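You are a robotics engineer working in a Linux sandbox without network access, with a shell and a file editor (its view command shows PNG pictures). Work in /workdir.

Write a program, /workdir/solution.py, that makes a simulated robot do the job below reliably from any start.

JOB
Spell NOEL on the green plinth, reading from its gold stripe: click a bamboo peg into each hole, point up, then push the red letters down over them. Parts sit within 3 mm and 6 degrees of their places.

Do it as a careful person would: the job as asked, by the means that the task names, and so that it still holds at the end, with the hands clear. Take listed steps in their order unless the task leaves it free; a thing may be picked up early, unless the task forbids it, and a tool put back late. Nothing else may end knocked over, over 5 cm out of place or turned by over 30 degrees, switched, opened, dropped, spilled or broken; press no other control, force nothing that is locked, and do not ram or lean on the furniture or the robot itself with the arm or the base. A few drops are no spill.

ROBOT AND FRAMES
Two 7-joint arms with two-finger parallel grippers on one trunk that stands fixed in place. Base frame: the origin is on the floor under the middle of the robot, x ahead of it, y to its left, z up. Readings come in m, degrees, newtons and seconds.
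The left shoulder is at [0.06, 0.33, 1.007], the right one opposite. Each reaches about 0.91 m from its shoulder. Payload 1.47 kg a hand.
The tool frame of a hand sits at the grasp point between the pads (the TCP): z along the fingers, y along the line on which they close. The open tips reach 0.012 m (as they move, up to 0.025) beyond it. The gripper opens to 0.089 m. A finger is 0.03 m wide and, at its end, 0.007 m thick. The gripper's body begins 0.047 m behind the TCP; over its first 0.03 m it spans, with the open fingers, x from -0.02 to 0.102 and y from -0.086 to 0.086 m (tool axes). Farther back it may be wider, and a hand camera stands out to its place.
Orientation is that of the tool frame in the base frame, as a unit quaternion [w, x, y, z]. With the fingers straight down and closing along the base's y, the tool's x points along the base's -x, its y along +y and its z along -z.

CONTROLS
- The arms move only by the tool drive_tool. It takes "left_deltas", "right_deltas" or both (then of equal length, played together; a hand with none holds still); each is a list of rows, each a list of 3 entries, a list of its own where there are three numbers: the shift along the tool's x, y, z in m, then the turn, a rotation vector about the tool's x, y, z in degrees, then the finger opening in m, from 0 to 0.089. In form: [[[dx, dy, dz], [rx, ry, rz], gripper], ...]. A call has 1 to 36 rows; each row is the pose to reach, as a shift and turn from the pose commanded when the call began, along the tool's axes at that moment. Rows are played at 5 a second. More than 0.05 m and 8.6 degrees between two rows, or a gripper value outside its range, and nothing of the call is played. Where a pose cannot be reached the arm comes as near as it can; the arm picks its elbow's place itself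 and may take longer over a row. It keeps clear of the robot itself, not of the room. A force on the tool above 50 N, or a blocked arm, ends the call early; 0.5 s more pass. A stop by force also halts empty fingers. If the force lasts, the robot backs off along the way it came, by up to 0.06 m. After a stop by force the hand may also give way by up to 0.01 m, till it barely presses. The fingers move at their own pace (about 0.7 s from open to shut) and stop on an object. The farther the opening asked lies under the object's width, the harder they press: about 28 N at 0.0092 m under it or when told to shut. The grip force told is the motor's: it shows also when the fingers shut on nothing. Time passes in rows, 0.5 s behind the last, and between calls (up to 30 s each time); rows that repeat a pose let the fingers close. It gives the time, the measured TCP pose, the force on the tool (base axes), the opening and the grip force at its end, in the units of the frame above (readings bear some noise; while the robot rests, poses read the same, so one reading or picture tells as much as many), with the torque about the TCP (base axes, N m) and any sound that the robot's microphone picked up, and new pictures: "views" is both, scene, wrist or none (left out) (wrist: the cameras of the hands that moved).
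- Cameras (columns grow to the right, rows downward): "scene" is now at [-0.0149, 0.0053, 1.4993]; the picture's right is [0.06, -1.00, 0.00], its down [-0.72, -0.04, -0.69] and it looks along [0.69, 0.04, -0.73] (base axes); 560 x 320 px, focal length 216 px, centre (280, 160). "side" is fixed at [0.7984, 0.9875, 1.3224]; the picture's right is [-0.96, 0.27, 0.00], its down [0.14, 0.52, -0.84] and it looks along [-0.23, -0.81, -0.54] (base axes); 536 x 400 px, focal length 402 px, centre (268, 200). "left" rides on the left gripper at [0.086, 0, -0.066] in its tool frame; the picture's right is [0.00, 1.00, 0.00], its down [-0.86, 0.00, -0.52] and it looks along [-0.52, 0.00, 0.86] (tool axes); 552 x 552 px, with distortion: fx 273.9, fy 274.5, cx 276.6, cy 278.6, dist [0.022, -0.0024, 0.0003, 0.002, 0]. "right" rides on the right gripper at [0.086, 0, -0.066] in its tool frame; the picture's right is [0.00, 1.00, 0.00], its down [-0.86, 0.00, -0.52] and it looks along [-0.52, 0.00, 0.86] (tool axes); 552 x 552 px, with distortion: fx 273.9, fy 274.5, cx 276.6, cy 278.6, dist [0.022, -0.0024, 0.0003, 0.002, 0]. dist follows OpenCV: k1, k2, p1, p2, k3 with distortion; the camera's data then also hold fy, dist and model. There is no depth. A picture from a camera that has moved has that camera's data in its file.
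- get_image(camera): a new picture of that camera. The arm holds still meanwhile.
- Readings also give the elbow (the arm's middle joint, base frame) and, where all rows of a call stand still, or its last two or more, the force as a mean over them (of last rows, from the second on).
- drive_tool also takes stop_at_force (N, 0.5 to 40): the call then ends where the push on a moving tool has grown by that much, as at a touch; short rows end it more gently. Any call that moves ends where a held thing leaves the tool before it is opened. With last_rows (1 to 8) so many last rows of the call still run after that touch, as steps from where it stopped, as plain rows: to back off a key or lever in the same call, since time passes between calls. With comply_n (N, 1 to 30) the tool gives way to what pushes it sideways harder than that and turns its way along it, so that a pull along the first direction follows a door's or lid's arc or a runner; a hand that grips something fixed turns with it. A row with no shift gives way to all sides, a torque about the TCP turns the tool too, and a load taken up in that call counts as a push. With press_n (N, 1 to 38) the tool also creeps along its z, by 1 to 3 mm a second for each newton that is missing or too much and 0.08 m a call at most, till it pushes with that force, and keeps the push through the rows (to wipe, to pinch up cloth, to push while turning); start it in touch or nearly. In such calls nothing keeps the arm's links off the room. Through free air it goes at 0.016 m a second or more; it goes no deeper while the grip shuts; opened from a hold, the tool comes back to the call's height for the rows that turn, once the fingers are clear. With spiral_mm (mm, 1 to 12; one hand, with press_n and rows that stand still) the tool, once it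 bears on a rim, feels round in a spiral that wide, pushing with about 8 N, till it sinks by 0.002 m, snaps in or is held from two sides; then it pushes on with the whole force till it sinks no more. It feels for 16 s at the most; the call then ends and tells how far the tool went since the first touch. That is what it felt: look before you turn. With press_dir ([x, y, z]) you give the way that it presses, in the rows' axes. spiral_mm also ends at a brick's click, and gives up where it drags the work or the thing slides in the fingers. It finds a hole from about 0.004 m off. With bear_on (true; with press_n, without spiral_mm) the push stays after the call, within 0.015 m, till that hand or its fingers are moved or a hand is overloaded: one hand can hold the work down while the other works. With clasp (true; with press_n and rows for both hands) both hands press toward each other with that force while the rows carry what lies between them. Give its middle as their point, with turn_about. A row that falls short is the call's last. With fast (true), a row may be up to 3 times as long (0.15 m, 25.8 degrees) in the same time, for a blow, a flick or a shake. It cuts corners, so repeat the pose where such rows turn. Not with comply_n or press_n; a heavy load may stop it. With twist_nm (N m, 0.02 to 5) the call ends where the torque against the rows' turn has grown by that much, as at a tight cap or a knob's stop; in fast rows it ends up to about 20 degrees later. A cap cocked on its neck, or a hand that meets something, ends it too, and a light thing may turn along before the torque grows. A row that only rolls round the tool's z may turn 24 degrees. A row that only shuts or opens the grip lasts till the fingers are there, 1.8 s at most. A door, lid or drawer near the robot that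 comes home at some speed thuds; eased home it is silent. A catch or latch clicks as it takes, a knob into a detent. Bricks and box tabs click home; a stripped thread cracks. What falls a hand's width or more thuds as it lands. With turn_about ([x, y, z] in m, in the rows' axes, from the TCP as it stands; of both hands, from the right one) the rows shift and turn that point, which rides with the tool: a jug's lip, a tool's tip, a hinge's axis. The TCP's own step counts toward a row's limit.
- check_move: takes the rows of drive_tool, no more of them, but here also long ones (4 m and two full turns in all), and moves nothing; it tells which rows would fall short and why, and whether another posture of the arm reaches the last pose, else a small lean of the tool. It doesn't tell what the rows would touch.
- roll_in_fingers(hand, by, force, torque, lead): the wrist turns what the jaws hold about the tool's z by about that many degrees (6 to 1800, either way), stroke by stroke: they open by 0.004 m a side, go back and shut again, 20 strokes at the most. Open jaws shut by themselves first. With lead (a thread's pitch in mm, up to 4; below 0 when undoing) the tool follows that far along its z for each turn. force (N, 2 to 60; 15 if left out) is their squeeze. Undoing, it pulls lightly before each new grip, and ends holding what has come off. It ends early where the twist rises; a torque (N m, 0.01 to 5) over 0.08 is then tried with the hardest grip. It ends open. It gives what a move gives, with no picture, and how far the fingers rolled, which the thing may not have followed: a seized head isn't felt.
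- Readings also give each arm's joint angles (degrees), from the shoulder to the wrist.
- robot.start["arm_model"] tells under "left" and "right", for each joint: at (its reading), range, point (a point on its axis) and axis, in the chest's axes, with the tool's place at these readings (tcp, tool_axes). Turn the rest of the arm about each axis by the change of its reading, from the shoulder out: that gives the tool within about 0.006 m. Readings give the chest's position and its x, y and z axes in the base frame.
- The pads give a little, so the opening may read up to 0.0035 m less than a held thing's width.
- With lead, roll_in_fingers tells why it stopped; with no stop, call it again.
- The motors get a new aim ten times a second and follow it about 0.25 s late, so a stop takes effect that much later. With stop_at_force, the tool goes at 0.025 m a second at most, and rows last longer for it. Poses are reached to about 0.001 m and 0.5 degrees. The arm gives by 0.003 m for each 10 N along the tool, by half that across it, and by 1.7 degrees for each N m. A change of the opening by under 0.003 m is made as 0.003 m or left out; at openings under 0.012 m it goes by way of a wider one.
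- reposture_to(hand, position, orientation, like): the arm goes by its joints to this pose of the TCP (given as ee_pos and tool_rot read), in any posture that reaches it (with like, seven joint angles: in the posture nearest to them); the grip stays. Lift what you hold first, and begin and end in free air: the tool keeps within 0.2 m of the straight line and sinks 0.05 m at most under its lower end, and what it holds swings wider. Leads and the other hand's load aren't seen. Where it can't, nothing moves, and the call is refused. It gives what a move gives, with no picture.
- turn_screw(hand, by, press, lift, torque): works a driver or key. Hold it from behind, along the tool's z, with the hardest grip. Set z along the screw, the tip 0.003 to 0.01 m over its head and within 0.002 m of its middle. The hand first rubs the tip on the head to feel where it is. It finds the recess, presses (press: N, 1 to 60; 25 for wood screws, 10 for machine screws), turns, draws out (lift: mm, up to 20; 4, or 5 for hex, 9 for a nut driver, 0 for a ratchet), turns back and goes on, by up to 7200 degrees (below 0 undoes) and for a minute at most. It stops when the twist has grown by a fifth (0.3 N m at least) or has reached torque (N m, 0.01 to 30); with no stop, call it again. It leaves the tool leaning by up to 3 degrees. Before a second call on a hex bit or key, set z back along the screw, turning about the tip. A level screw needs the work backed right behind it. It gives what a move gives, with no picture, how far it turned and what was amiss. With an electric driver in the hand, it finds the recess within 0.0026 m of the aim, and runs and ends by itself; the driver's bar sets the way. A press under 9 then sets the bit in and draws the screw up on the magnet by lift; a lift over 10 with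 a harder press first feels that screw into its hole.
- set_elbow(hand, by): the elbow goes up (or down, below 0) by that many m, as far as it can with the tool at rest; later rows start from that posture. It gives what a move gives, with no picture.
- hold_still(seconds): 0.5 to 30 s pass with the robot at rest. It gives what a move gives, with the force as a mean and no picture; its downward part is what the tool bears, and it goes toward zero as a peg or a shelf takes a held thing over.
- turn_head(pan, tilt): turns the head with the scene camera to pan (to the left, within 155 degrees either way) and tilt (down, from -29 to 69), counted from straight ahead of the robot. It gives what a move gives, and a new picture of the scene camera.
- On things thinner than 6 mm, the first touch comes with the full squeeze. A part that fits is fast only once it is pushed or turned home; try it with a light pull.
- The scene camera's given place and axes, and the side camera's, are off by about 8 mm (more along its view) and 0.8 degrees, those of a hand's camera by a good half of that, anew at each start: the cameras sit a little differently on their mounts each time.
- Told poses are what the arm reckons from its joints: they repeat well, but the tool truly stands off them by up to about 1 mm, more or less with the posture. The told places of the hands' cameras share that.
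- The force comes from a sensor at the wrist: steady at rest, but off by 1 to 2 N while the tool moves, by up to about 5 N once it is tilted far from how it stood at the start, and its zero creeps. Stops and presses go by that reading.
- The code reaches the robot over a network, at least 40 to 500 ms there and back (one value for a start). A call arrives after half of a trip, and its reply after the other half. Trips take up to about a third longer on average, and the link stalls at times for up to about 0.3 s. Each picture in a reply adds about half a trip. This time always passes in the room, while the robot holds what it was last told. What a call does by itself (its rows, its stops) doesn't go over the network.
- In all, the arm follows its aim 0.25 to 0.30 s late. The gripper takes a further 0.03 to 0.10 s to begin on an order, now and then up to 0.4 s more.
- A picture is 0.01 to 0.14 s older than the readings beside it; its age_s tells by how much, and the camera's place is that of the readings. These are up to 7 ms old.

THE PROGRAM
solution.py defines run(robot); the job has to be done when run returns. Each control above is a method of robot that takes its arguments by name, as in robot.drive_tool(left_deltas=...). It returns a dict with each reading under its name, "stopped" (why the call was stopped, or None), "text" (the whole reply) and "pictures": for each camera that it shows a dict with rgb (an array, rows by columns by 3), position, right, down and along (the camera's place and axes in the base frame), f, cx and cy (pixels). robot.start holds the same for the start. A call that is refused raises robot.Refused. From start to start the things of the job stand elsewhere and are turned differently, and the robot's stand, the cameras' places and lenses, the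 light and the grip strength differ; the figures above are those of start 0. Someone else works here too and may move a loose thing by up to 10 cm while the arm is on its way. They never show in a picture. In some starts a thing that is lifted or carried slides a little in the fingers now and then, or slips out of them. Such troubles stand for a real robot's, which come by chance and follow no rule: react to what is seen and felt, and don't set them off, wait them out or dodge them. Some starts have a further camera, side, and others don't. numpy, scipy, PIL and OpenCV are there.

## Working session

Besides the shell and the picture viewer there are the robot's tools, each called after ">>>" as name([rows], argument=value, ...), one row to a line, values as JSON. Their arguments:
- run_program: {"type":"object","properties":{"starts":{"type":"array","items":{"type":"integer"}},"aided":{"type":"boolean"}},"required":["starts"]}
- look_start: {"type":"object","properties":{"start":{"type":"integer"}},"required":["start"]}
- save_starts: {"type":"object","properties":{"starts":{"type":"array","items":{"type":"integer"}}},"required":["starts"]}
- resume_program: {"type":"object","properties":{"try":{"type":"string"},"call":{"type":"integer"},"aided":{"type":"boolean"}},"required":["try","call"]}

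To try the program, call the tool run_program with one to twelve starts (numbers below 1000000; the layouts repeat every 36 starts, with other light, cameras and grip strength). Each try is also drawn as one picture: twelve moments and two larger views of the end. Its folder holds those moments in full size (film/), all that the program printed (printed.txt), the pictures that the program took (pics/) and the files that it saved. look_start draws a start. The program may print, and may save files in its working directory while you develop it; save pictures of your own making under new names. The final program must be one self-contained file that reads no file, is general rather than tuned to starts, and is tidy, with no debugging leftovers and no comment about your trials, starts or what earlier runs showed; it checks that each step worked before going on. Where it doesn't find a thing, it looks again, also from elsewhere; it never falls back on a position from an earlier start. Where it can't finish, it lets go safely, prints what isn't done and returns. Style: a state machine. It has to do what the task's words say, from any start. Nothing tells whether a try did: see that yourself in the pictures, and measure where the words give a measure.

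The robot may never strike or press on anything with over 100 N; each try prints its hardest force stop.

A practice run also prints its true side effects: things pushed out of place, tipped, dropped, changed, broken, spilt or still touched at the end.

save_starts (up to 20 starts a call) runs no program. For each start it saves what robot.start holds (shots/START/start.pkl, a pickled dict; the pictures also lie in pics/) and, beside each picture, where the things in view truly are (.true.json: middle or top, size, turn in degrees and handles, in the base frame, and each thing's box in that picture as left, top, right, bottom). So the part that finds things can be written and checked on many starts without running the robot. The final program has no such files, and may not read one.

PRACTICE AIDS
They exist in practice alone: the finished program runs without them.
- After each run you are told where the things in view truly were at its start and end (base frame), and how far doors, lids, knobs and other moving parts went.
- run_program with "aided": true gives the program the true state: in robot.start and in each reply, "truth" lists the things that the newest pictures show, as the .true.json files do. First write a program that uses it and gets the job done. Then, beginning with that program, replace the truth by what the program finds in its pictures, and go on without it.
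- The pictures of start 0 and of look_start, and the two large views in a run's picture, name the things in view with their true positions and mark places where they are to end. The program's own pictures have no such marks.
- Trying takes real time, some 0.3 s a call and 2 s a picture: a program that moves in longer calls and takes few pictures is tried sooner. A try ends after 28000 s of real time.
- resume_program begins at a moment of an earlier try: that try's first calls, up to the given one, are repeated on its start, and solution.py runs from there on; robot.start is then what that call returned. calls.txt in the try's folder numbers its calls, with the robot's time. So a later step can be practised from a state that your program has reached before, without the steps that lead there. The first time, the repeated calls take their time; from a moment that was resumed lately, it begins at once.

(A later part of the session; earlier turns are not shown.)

>>> resume_program(try="008_start2", call=74, aided=true)

```text
start 2: the program ran to its end; ended at 239 s after 76 calls; force stops 0; side effects: none; picture: runs/011_start2/film.png
truly, at the start (base frame, m): tall letter n middle [0.488, -0.346, 0.807], turned 132.0 degrees; tall letter o middle [0.561, 0.326, 0.807], turned 79.0 degrees; tall letter e middle [0.625, -0.249, 0.807], turned -139.0 degrees; tall letter l middle [0.552, 0.243, 0.807], turned 174.0 degrees; bamboo peg middle [0.475, 0.1, 0.771], turned -90.0 degrees; bamboo peg middle [0.475, 0.06, 0.771], turned -90.0 degrees; bamboo peg middle [0.475, 0.02, 0.771], turned -90.0 degrees; bamboo peg middle [0.475, -0.02, 0.771], turned -90.0 degrees; bamboo peg middle [0.475, -0.06, 0.771], turned -90.0 degrees; bamboo peg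 middle [0.475, -0.1, 0.771], turned -90.0 degrees; bamboo peg middle [0.475, -0.14, 0.771], turned -90.0 degrees; sign plinth middle [0.595, -0.02, 0.764], turned -90.0 degrees; sign kit board middle [0.535, -0.02, 0.752], turned -90.0 degrees; foam letter b middle [0.783, -0.044, 0.761], turned 171.0 degrees; number one template middle [0.803, 0.166, 0.74], turned -90.0 degrees; set square middle [0.786, 0.091, 0.741], turned -178.0 degrees
truly, at the end (base frame, m): tall letter n middle [0.567, 0.103, 0.797], turned -91.0 degrees; tall letter o middle [0.594, 0.021, 0.831], turned 91.0 degrees; tall letter e middle [0.594, -0.061, 0.831], turned -89.0 degrees; tall letter l middle [0.594, -0.143, 0.831], turned -90.0 degrees; bamboo peg middle [0.594, 0.128, 0.777], turned -90.0 degrees; bamboo peg middle [0.594, 0.078, 0.779], turned -91.0 degrees; bamboo peg middle [0.594, 0.021, 0.776], turned -90.0 degrees; bamboo peg middle [0.594, -0.041, 0.777], turned -91.0 degrees; bamboo peg middle [0.594, -0.073, 0.777], turned -94.0 degrees; bamboo peg middle [0.594, -0.121, 0.778], turned -89.0 degrees; bamboo peg middle [0.594, -0.162, 0.777], turned -90.0 degrees; sign plinth middle [0.594, -0.02, 0.764], turned -90.0 degrees; sign kit board middle [0.535, -0.02, 0.752], turned -90.0 degrees; foam letter b middle [0.783, -0.044, 0.761], turned 171.0 degrees; ballpoint pen middle [0.773, -0.113, 0.744], turned -180.0 degrees; full stop template middle [0.783, -0.162, 0.74], turned -90.0 degrees
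0.2 -0.2] [-0.1  0.  -0. ] F [0.0, 0.3, -0.2] w 0.0776 0.0 q [41.5, 18.9, 7.7, 91.3, -31.0, 53.1, -116.5] None
# LETTER e
go right t 224.0 err [-1.1 -0.6  0.5] [-0.3  0.1  0.1] like [ 17.   9.   0. 106. -33.  56. -97.] q [16.9, 9.1, 0.0, 106.6, -33.3, 55.7, -97.0] None
line right t 225.8 pos [0.6245, -0.2492, 0.86] err [ 0.4 -0.5  0.3] [0.  0.1 0. ] F [0.3, 0.3, -0.6] w 0.0885 0.1 q [17.1, 20.1, -2.0, 114.6, -43.2, 39.9, -83.2] None
line right t 227.5 pos [0.6246, -0.2487, 0.8616] err [-0.1 -0.1 -1.2] [-0.  -0.   0.1] F [0.5, 0.2, 2.0] w 0.0608 2.7 q [17.1, 20.0, -2.0, 114.5, -43.1, 40.0, -83.3] None
# grip 0.0608 2.7
line right t 229.3 pos [0.6249, -0.2485, 1.0008] err [ 0.2  0.3 -0.5] [0.  0.1 0. ] F [0.2, 0.2, 0.1] w 0.0605 2.4 q [16.1, 9.3, 1.2, 106.2, -33.4, 56.4, -96.9] None
go right t 230.8 err [-0.1  0.1 -0.2] [-0.   0.2  0.1] like [  30.    6.    0.  111.  -24.   38. -134.] q [30.4, 6.1, 0.0, 111.4, -23.6, 38.6, -134.1] None
line right t 232.4 pos [0.5932, -0.0612, 0.9153] err [ 0.4 -0.1  0.1] [-0.  -0.1  0.1] F [0.0, 0.4, -0.2] w 0.0605 2.5 q [30.6, 13.6, -2.0, 118.5, -33.7, 24.7, -123.1] None
# hover [([0.595, -0.061, 0.861], -90.0, 0)] expected [ 0.5938 -0.061   0.8607]
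line right t 234.1 pos [0.594, -0.061, 0.9033] err [-1.3  0.1 -1.2] [-0.  -0.1  0.1] F [1.0, 0.6, 1.7] w 0.0605 3.1 q [30.9, 14.9, -2.6, 118.8, -35.4, 23.1, -121.4] None
# height 16 17.7 [1.0, 0.6, 1.7] 0.0605 3.1  
line right t 234.6 pos [0.5935, -0.061, 0.9018] err [-2.1  0.1 -3.6] [-0.  -0.1  0.1] F [0.1, 0.4, 2.3] w 0.0608 3.4 q [31.0, 15.0, -2.7, 118.9, -35.6, 23.0, -121.1] stopped in row 1 (right hand): the held thing left the tool; the commanded pose is now the measured one
# height 12 16.2 [0.1, 0.4, 2.3] 0.0608 3.4  stopped in row 1 (right hand): the held thing left the tool; the commanded pose is now the measured one
# down [([0.595, -0.061, 0.849], -90.0, 0)] expected [ 0.5941 -0.0608  0.8472]
line right t 236.1 pos [0.5935, -0.061, 0.9015] err [ 0.2 -0.   0.3] [0. 0. 0.] F [0.2, 0.4, -0.7] w 0.0776 0.0 q [31.0, 15.0, -2.7, 118.9, -35.7, 22.9, -121.1] None
line right t 237.7 pos [0.5931, -0.0614, 0.9659] err [ 0.2 -0.3 -0.5] [-0.  -0.1  0.1] F [0.3, 0.2, -0.2] w 0.0776 0.0 q [29.2, 9.1, 0.4, 115.9, -28.5, 31.3, -128.8] None
# after [([0.594, -0.061, 0.831], -89.0, 0)] expected [ 0.5937 -0.0612  0.9113]
line right t 239.1 pos [0.543, -0.0607, 1.0253] err [0.6 0.4 0. ] [-0.1 -0.1 -0. ] F [0.3, 0.4, -0.5] w 0.0776 0.0 q [30.8, -2.4, 2.8, 119.6, -25.5, 39.7, -129.9] None
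```

```bash
cd /workdir; grep -E '^#|refused' runs/011*/printed.txt | cut -c1-170
```

```text
# LETTER o
# grip 0.0207 9.6
# hover [([0.585, 0.021, 0.86], 90.0, 10)] expected [0.5844 0.0213 0.8598]
# height 16 17.2 [0.5, 0.2, 1.7] 0.0207 10.1  
# height 12 12.6 [0.1, 0.2, 1.5] 0.0289 28.5  
# height 8 10.1 [-0.3, 0.7, 3.7] 0.03 28.0  
# height 4 7.8 [-1.3, 0.7, 5.9] 0.03 27.8  
# height 0 6.7 [-2.5, 1.4, 9.3] 0.03 27.6  
# height -4 5.2 [-4.1, 2.3, 13.8] 0.03 28.1  
# down [([0.585, 0.02, 0.836], 90.0, 10)] expected [0.5849 0.0202 0.8354]
# after [([0.594, 0.021, 0.831], 91.0, 0)] expected [0.5842 0.0208 0.9111]
# LETTER l
# grip 0.0222 6.9
refused it found no way there; nothing moved
# hover [([0.594, -0.143, 0.862], -90.0, 0)] expected [ 0.5937 -0.1433  0.8613]
# height 16 19.0 [0.3, 1.0, 3.0] 0.0203 3.6  
# height 12 15.4 [0.5, 0.9, 3.4] 0.0203 3.7  
# height 8 10.7 [0.2, 0.8, 2.8] 0.0203 3.2  
# height 4 9.0 [0.6, 0.0, 0.1] 0.0199 3.0  stopped in row 1 (left hand): the held thing left the tool; the commanded pose is now the measured one
# down [([0.595, -0.143, 0.85], -90.0, 2)] expected [ 0.5948 -0.143   0.8401]
# after [([0.594, -0.143, 0.831], -90.0, 0)] expected [ 0.5938 -0.1435  0.9114]
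# LETTER n
# grip 0.0628 2.2
# hover [([0.606, 0.103, 0.862], -91.0, 17)] expected [0.5936 0.1031 0.8607]
# height 16 15.9 [-0.2, 0.3, 0.0] 0.0628 1.9  
# height 12 11.7 [-0.4, 0.0, -0.2] 0.0628 1.6  
# height 8 8.4 [0.4, 0.0, -0.2] 0.0628 1.7  
# height 4 4.2 [0.1, 0.2, -0.5] 0.0628 1.3  
# height 0 0.3 [0.0, -0.3, 1.1] 0.0628 1.8  
# height -4 -2.3 [-0.3, -0.6, 2.5] 0.0628 2.8  
# height -8 -7.3 [-0.1, 0.2, 2.0] 0.0632 3.4  
# down [([0.605, 0.103, 0.833], -90.0, 18)] expected [0.5935 0.1032 0.8237]
# pull 3 3.5 [-0.2, 0.3, -0.5]
# pull 6 5.8 [0.2, 0.4, -0.4]
# pull 10 9.8 [0.3, 0.3, -0.4]
# pulled [([0.606, 0.103, 0.85], -90.0, 18)] expected [0.5938 0.1026 0.8408]
# after [([0.567, 0.103, 0.797], -91.0, 127)] expected [0.5937 0.1025 0.9109]
# LETTER e
# grip 0.0608 2.7
# hover [([0.595, -0.061, 0.861], -90.0, 0)] expected [ 0.5938 -0.061   0.8607]
# height 16 17.7 [1.0, 0.6, 1.7] 0.0605 3.1  
# height 12 16.2 [0.1, 0.4, 2.3] 0.0608 3.4  stopped in row 1 (right hand): the held thing left the tool; the commanded pose is now the measured one
# down [([0.595, -0.061, 0.849], -90.0, 0)] expected [ 0.5941 -0.0608  0.8472]
# after [([0.594, -0.061, 0.831], -89.0, 0)] expected [ 0.5937 -0.0612  0.9113]
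```

```bash
cd /workdir && ls -la . dev runs && cat dev/base.py
```

```text
.:
total 52
drwxr-xr-x  8 agent agent 4096 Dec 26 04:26 .
drwxr-xr-x 22 root  root  4096 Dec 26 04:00 ..
drwxr-xr-x  2 agent agent 4096 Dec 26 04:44 dev
-rw-r--r--  1 agent agent  748 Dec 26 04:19 dump.py
-rw-r--r--  1 agent agent  477 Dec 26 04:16 mont.py
drwxr-xr-x  2 agent agent 4096 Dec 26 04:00 pics
drwxr-xr-x 11 agent agent 4096 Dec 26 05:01 runs
drwxr-xr-x 42 agent agent 4096 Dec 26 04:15 shots
-rw-r--r--  1 agent agent 7350 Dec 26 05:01 solution.py
drwxr-xr-x  3 agent agent 4096 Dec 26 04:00 start0
drwxr-xr-x  2 agent agent 4096 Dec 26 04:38 v

dev:
total 56
drwxr-xr-x 2 agent agent 4096 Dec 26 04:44 .
drwxr-xr-x 8 agent agent 4096 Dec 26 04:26 ..
-rw-r--r-- 1 agent agent 2153 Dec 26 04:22 ba.py
-rw-r--r-- 1 agent agent 4963 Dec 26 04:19 base.py
-rw-r--r-- 1 agent agent  665 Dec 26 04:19 e1.py
-rw-r--r-- 1 agent agent 1094 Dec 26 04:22 e2.py
-rw-r--r-- 1 agent agent 1948 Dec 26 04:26 e3.py
-rw-r--r-- 1 agent agent 2009 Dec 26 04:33 e4.py
-rw-r--r-- 1 agent agent 1514 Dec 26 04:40 e5.py
-rw-r--r-- 1 agent agent 2387 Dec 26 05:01 e6.py
-rw-r--r-- 1 agent agent  420 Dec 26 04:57 r2.py
-rw-r--r-- 1 agent agent 1471 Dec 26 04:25 rect.py
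-rw-r--r-- 1 agent agent  767 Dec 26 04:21 view.py

runs:
total 44
drwxr-xr-x 11 agent agent 4096 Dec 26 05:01 .
drwxr-xr-x  8 agent agent 4096 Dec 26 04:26 ..
drwxr-xr-x  3 agent agent 4096 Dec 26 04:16 003_start2
drwxr-xr-x  4 agent agent 4096 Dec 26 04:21 004_start2
drwxr-xr-x  4 agent agent 4096 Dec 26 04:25 005_start2
drwxr-xr-x  4 agent agent 4096 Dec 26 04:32 006_start2
drwxr-xr-x  4 agent agent 4096 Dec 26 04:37 007_start2
drwxr-xr-x  4 agent agent 4096 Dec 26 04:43 008_start2
drwxr-xr-x  4 agent agent 4096 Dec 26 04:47 009_start2
drwxr-xr-x  4 agent agent 4096 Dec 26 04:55 010_start2
drwxr-xr-x  4 agent agent 4096 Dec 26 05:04 011_start2
import math, pickle, time
import numpy as np, cv2
from scipy.spatial.transform import Rotation as Rot
X,Y,Z=np.eye(3)
def rot(axis,deg): return Rot.from_rotvec(np.asarray(axis,float)*math.radians(deg)).as_matrix()
def pose(p,R=np.eye(3)):
    T=np.eye(4); T[:3,:3]=R; T[:3,3]=p; return T
def inv(T):
    return pose(-T[:3,:3].T@T[:3,3],T[:3,:3].T)
DOWN=np.diag([-1.,1,-1])
def tool(p,yaw=0,tilt=0,side=0):
    return pose(p,rot(Z,yaw)@rot(Y,-tilt)@rot(X,side)@DOWN)
class Kin:
    def __init__(s,m,chest):
        s.at=np.radians(m['at']); s.lim=np.radians(m['range']); s.pt=np.array(m['point'])+chest; s.ax=np.array(m['axis']); s.ax/=np.linalg.norm(s.ax,axis=1)[:,None]
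        s.T0=pose(np.array(m['tcp'])+chest,Rot.from_matrix(np.array(m['tool_axes']).T).as_matrix())
        s.K=np.array([np.cross(np.eye(3),a) for a in s.ax]); s.K2=s.K@s.K
    def fk(s,q):
        q=np.atleast_2d(q); n=len(q); R=np.tile(np.eye(3),(n,1,1)); t=np.zeros((n,3)); P=np.zeros((n,7,3)); A=np.zeros((n,7,3))
        for j in range(7):
            P[:,j]=R@s.pt[j]+t; A[:,j]=R@s.ax[j]; d=(q[:,j]-s.at[j])[:,None,None]
            R=R@(np.eye(3)+np.sin(d)*s.K[j]+(1-np.cos(d))*s.K2[j]); t=P[:,j]-R@s.pt[j]
        return R@s.T0[:3,3]+t,R@s.T0[:3,:3],P,A
    def ik(s,T,q,it=60,margin=8):
        q=np.array(q,float); lo=s.lim[:,0]+math.radians(margin); hi=s.lim[:,1]-math.radians(margin)
        T=np.broadcast_to(T,(len(q),4,4))
        for i in range(it):
            p,R,P,A=s.fk(q)
            e=np.hstack([T[:,:3,3]-p,.3*Rot.from_matrix(T[:,:3,:3]@R.transpose(0,2,1)).as_rotvec()])
            J=np.concatenate([np.cross(A,p[:,None]-P),.3*A],2)
            dq=(J@np.linalg.solve(J.transpose(0,2,1)@J+2e-4*np.eye(6),e[...,None]))[...,0]
            dq*=np.minimum(1,.4/(np.abs(dq).max(1)+1e-9))[:,None]
            q=np.clip(q+dq,lo,hi)
        return q,np.linalg.norm(e,axis=1)
class Bot:
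    def __init__(s,robot):
        s.r=robot; s.last=dict(robot.start); s.shots=[]; s.log=[]
        s.kin={h:Kin(robot.start['arm_model'][h],np.array(robot.start['chest position'])) for h in('left','right')} if 'arm_model' in robot.start else {h:Kin(m,np.array([0,0,1.007])) for h,m in pickle.load(open('/workdir/shots/0/start.pkl','rb'))['arm_model'].items()}
        s.cmd={h:s.T(h) for h in('left','right')}; s.grip={h:s.last[h+'_grip_width'] if s.last[h+'_grasp_force']<3 else 0 for h in s.cmd}
    def T(s,h):
        w,x,y,z=s.last[h+'_tool_rot']; return pose(s.last[h+'_ee_pos'],Rot.from_quat([x,y,z,w]).as_matrix())
    def q(s,h): return np.radians(s.last[h+'_joint angles'])
    def take(s,r,show=False):
        s.last.update(r)
        if show: print(r['text'])
        return r
    def rows(s,h,T,grip=None,step=.03,dstep=6,hold=1):
        D=inv(s.cmd[h])@T; v=np.degrees(Rot.from_matrix(D[:3,:3]).as_rotvec())
        n=max(1,math.ceil(np.linalg.norm(D[:3,3])/step),math.ceil(np.linalg.norm(v)/dstep))
        g=s.grip[h] if grip is None else grip; s.grip[h]=g
        return [[(D[:3,3]*min(1,k/n)).tolist(),(v*min(1,k/n)).tolist(),float(g)] for k in range(1,n+1+hold)]
    def line(s,h,T,grip=None,step=.03,hold=1,show=False,**k):
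        r=s.take(s.r.drive_tool(**{h+'_deltas':s.rows(h,T,grip,step,hold=hold)},**k),show)
        s.cmd[h]=T if not r['stopped'] and not 'press_n' in k else s.T(h)
        e=inv(T)@s.T(h)
        print('line',h,'t',r['time_s'],'pos',r[h+'_ee_pos'],'err',(e[:3,3]*1e3).round(1),np.degrees(Rot.from_matrix(e[:3,:3]).as_rotvec()).round(1),'F',r[h+'_contact_force'],'w',r[h+'_grip_width'],r[h+'_grasp_force'],'q',r[h+'_joint angles'],r['stopped'])
        return r
    def solve(s,h,T):
        k=s.kin[h]; rng=np.random.default_rng(0); sg=-1 if h=='left' else 1
        q0=np.tile([0,.2,0,1.6,0,1.2,0],(48,1))+rng.normal(size=(48,7))*[.6,.3,.5,.3,.5,.3,0]; q0[:,6]=rng.uniform(-3,3,48)
        q,e=k.ik(T,q0); ok=e<5e-4
        if not ok.any(): return None
        q=q[ok]; P=k.fk(q)[2]
        c=-P[:,3,2]*5+.1*np.abs(q[:,[0,2,4]]).sum(1)+.02*np.abs(q-s.q(h)).sum(1)
        return q[c.argmin()]
    def go(s,h,T,show=False):
        q=s.solve(h,T)
        if q is None: print('no ik',T[:3,3]); return None
        x,y,z,w=Rot.from_matrix(T[:3,:3]).as_quat()
        try: r=s.take(s.r.reposture_to(hand=h,position=T[:3,3].tolist(),orientation=[w,x,y,z],like=np.degrees(q).tolist()),show)
        except s.r.Refused as e: print('refused',e); return None
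        s.cmd[h]=T
        e=inv(T)@s.T(h)
        print('go',h,'t',r['time_s'],'err',(e[:3,3]*1e3).round(1),np.degrees(Rot.from_matrix(e[:3,:3]).as_rotvec()).round(1),'like',np.degrees(q).round(),'q',r[h+'_joint angles'],r['stopped'])
        return r
    def snap(s,c,tag='',show=False):
        r=s.take(s.r.get_image(camera=c),show); p=dict(r['pictures'][c]); p.update(cam=c,tag=tag,T={h:s.T(h) for h in s.cmd},w={h:s.last[h+'_grip_width'] for h in s.cmd},truth=r.get('truth'))
        s.shots.append(p); return p
    def save(s,name='shots.pkl'): pickle.dump(s.shots,open(name,'wb'))
```

```bash
cd /workdir && cat dump.py && cat dev/ba.py dev/rect.py dev/view.py && ls shots/0 shots/0/pics && cat shots/0/pics/000_scene.true.json | head -c 3000
```

```text
import json,glob,pickle
import numpy as np
def truth(s):
    th={}; pegs=set()
    for f in glob.glob(f'shots/{s%36}/pics/*.true.json')+glob.glob(f'shots/{s%36+36}/pics/*.true.json'):
        for t in json.load(open(f))['things']:
            if t['name']=='bamboo peg': pegs.add(tuple(t['centre']))
            else: th[t['name']]=t
    return th,sorted(pegs,key=lambda a:a[1])
if __name__=='__main__':
  for s in range(36):
    th,p=truth(s)
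    b=np.array(p[3][:2])+[.06,0]
    print(s,'board',b.round(3),th.get('sign plinth',{}).get('yaw'),' '.join('%s(%+.2f,%+.2f,%d%s)'%(k,*(np.array(th['tall letter '+k]['centre'][:2])-b),th['tall letter '+k]['yaw'],{0.807:'',0.775:' EDGE'}.get(th['tall letter '+k]['centre'][2],' FLAT')) for k in 'noel'))
import sys; sys.path.insert(0,'/workdir/dev')
from base import *
from scipy.optimize import least_squares
def campose(p): return pose(p['position'],Rot.from_matrix(np.array([p['right'],p['down'],p['along']]).T).as_matrix())
def proj(p,C,P):
    Q=(np.atleast_2d(P)-C[:3,3])@C[:3,:3]; x,y=Q[:,0]/Q[:,2],Q[:,1]/Q[:,2]
    if 'dist' in p:
        k1,k2,p1,p2,k3=p['dist']; r=x*x+y*y; g=1+r*(k1+r*(k2+r*k3)); x,y=x*g+2*p1*x*y+p2*(r+2*x*x),y*g+p1*(r+2*y*y)+2*p2*x*y
    return np.c_[p['f']*x+p['cx'],p.get('fy',p['f'])*y+p['cy']]
def d6(v): return pose(v[:3],Rot.from_rotvec(v[3:6]).as_matrix())
def holes(p):
    im=cv2.GaussianBlur(p['rgb'].astype(np.float32),(0,0),.8); g=im[...,1]
    bg=cv2.morphologyEx(g,cv2.MORPH_CLOSE,cv2.getStructuringElement(cv2.MORPH_ELLIPSE,(27,27)))
    m=(g<.62*bg).astype(np.uint8); n,l,st,c=cv2.connectedComponentsWithStats(m); out=[]
    for i in range(1,n):
        if 12<st[i,4]<500 and max(st[i,2:4])<28:
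            mm=(l==i).astype(np.uint8); ring=cv2.dilate(mm,np.ones((9,9)))>cv2.dilate(mm,np.ones((5,5))); r=im[ring]
            if np.mean(r[:,1]>1.25*r[:,0])>.9: out.append(c[i])
    return np.array(out)
if __name__=='__main__':
    S=[s for s in pickle.load(open(sys.argv[1],'rb')) if s['tag']=='pl']
    H0=np.array([[.595,-.02+y,.776] for y in(-.148,-.107,-.058,-.027,.0425,.102,.153)])
    obs=[]
    for s in S:
        print((inv(s['T'][s['cam']])@campose(s))[:3].round(4).tolist())
        h=holes(s); u=proj(s,campose(s),H0); d=np.linalg.norm(u[:,None]-h[None],axis=2)
        obs.append([(i,h[d[i].argmin()]) for i in range(7) if d[i].min()<14]); print(len(h),len(obs[-1]))
    def res(v):
        H=np.c_[np.full(7,v[6]),v[8:15],np.full(7,v[7])]
        return np.concatenate([(proj(s,campose(s)@d6(v),H[[i for i,_ in o]])+v[15:17]-np.array([u for _,u in o])).ravel() for s,o in zip(S,obs)]+[v[15:17]*.3])
    r=least_squares(res,np.r_[np.zeros(6),.595,.776,H0[:,1],0,0],x_scale='jac')
    v=r.x; print(v[:3]*1e3,np.degrees(v[3:6]),v[6:8],(v[8:15]+.02)*1e3,v[15:],r.fun.std()); print(np.diff(v[8:15])*1e3); print(np.sqrt(np.diag(np.linalg.inv(r.jac.T@r.jac)))*r.fun.std()*1e3)
    print(r.fun.round(1))
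import sys; sys.path.insert(0,'/workdir/dev')
from ba import *
from view import mont
def rect(s,C,T,ur,vr,res=.0004,grid=.01,axes=(0,1),w=0):
    u=np.arange(ur[0],ur[1],res); v=np.arange(vr[1],vr[0],-res); U,V=np.meshgrid(u,v)
    P=np.full((U.size,3),float(w)); P[:,axes[0]]=U.ravel(); P[:,axes[1]]=V.ravel()
    px=proj(s,C,P@T[:3,:3].T+T[:3,3]).reshape(*U.shape,2).astype(np.float32)
    im=cv2.remap(s['rgb'][:,:,::-1].copy(),px,None,cv2.INTER_CUBIC); im=(255*(im/255.)**.65).astype(np.uint8); o=im.copy()
    if grid:
        for a in np.arange(np.ceil(ur[0]/grid),ur[1]/grid):
            x=int(round((a*grid-ur[0])/res)); cv2.line(o,(x,0),(x,9999),(0,255,255) if a%5==0 else (255,255,0),1)
        for a in np.arange(np.ceil(vr[0]/grid),vr[1]/grid):
            y=int(round((vr[1]-a*grid)/res)); cv2.line(o,(0,y),(9999,y),(0,255,255) if a%5==0 else (255,255,0),1)
            if a%2==0: cv2.putText(im,'%d'%round(a*grid*1e3),(0,y),0,.4,(255,255,255))
        for a in np.arange(np.ceil(ur[0]/grid),ur[1]/grid):
            if a%2==0: cv2.putText(im,'%d'%round(a*grid*1e3),(int((a*grid-ur[0])/res),10),0,.35,(255,255,255))
        im=cv2.addWeighted(im,.72,o,.28,0)
    return im
if __name__=='__main__':
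    S=pickle.load(open('runs/005_start2/shots.pkl','rb'))
    ims=[rect(S[i],campose(S[i]),S[i]['T']['left'],(-.11,.11),(-.2,.04),axes=(1,2)) for i in (0,2,4,6)]+[rect(S[8],campose(S[8]),S[8]['T']['left'],(-.1,.12),(-.2,.04),axes=(0,2))]
    mont(ims,cols=3)
import sys,pickle,cv2,numpy as np
def mont(ims,out='/workdir/v/a.png',cols=3,scale=1):
    H=max(i.shape[0] for i in ims); W=max(i.shape[1] for i in ims)
    ims=[cv2.copyMakeBorder(i,0,H-i.shape[0],0,W-i.shape[1],0) for i in ims]
    while len(ims)%cols: ims.append(ims[0]*0)
    m=np.vstack([np.hstack(ims[i:i+cols]) for i in range(0,len(ims),cols)])
    if scale!=1: m=cv2.resize(m,None,fx=scale,fy=scale,interpolation=cv2.INTER_CUBIC if scale>1 else cv2.INTER_AREA)
    cv2.imwrite(out,m)
if __name__=='__main__':
    s=pickle.load(open(sys.argv[1],'rb')); idx=eval(sys.argv[2]) if len(sys.argv)>2 else range(len(s))
    mont([s[i]['rgb'][:,:,::-1] for i in idx],cols=int(sys.argv[3]) if len(sys.argv)>3 else 3,scale=float(sys.argv[4]) if len(sys.argv)>4 else 1)
shots/0:
pics
start.pkl

shots/0/pics:
000_left.json
000_left.png
000_left.true.json
000_right.json
000_right.png
000_right.true.json
000_scene.json
000_scene.png
000_scene.true.json
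000_side.json
000_side.png
000_side.true.json
{"time_s": 0.0, "things": [{"name": "tall letter n", "centre": [0.651, -0.025, 0.807], "size": [0.07, 0.03, 0.11], "yaw": 6.0, "tilt": 0, "foot_top_z": [0.752, 0.862], "box": [290, 144, 299, 173]}, {"name": "tall letter o", "centre": [0.586, 0.346, 0.807], "size": [0.07, 0.03, 0.11], "yaw": 178.0, "tilt": 0, "foot_top_z": [0.752, 0.862], "box": [199, 152, 216, 178]}, {"name": "tall letter e", "centre": [0.642, -0.332, 0.775], "size": [0.07, 0.03, 0.11], "yaw": -15.0, "tilt": 90, "foot_top_z": [0.74, 0.81], "box": [348, 159, 378, 177]}, {"name": "tall letter l", "centre": [0.658, 0.57, 0.755], "size": [0.07, 0.03, 0.11], "yaw": -164.0, "tilt": 90, "foot_top_z": [0.74, 0.77], "box": [155, 150, 182, 165]}, {"name": "bamboo peg", "centre": [0.625, 0.25, 0.771], "size": [0.008, 0.008, 0.038], "yaw": -90.0, "tilt": 0, "foot_top_z": [0.752, 0.79]}, {"name": "bamboo peg", "centre": [0.625, 0.21, 0.771], "size": [0.008, 0.008, 0.038], "yaw": -90.0, "tilt": 0, "foot_top_z": [0.752, 0.79]}, {"name": "bamboo peg", "centre": [0.625, 0.17, 0.771], "size": [0.008, 0.008, 0.038], "yaw": -90.0, "tilt": 0, "foot_top_z": [0.752, 0.79]}, {"name": "bamboo peg", "centre": [0.625, 0.13, 0.771], "size": [0.008, 0.008, 0.038], "yaw": -90.0, "tilt": 0, "foot_top_z": [0.752, 0.79]}, {"name": "bamboo peg", "centre": [0.625, 0.09, 0.771], "size": [0.008, 0.008, 0.038], "yaw": -90.0, "tilt": 0, "foot_top_z": [0.752, 0.79]}, {"name": "bamboo peg", "centre": [0.625, 0.05, 0.771], "size": [0.008, 0.008, 0.038], "yaw": -90.0, "tilt": 0, "foot_top_z": [0.752, 0.79]}, {"name": "bamboo peg", "centre": [0.625, 0.01, 0.771], "size": [0.008, 0.008, 0.038], "yaw": -90.0, "tilt": 0, "foot_top_z": [0.752, 0.79]}, {"name": "sign kit board", "centre": [0.685, 0.13, 0.752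], "size": [0.74, 0.24, 0.024], "yaw": -90.0, "tilt": 0, "foot_top_z": [0.74, 0.764], "box": [176, 141, 343, 185]}]}
```

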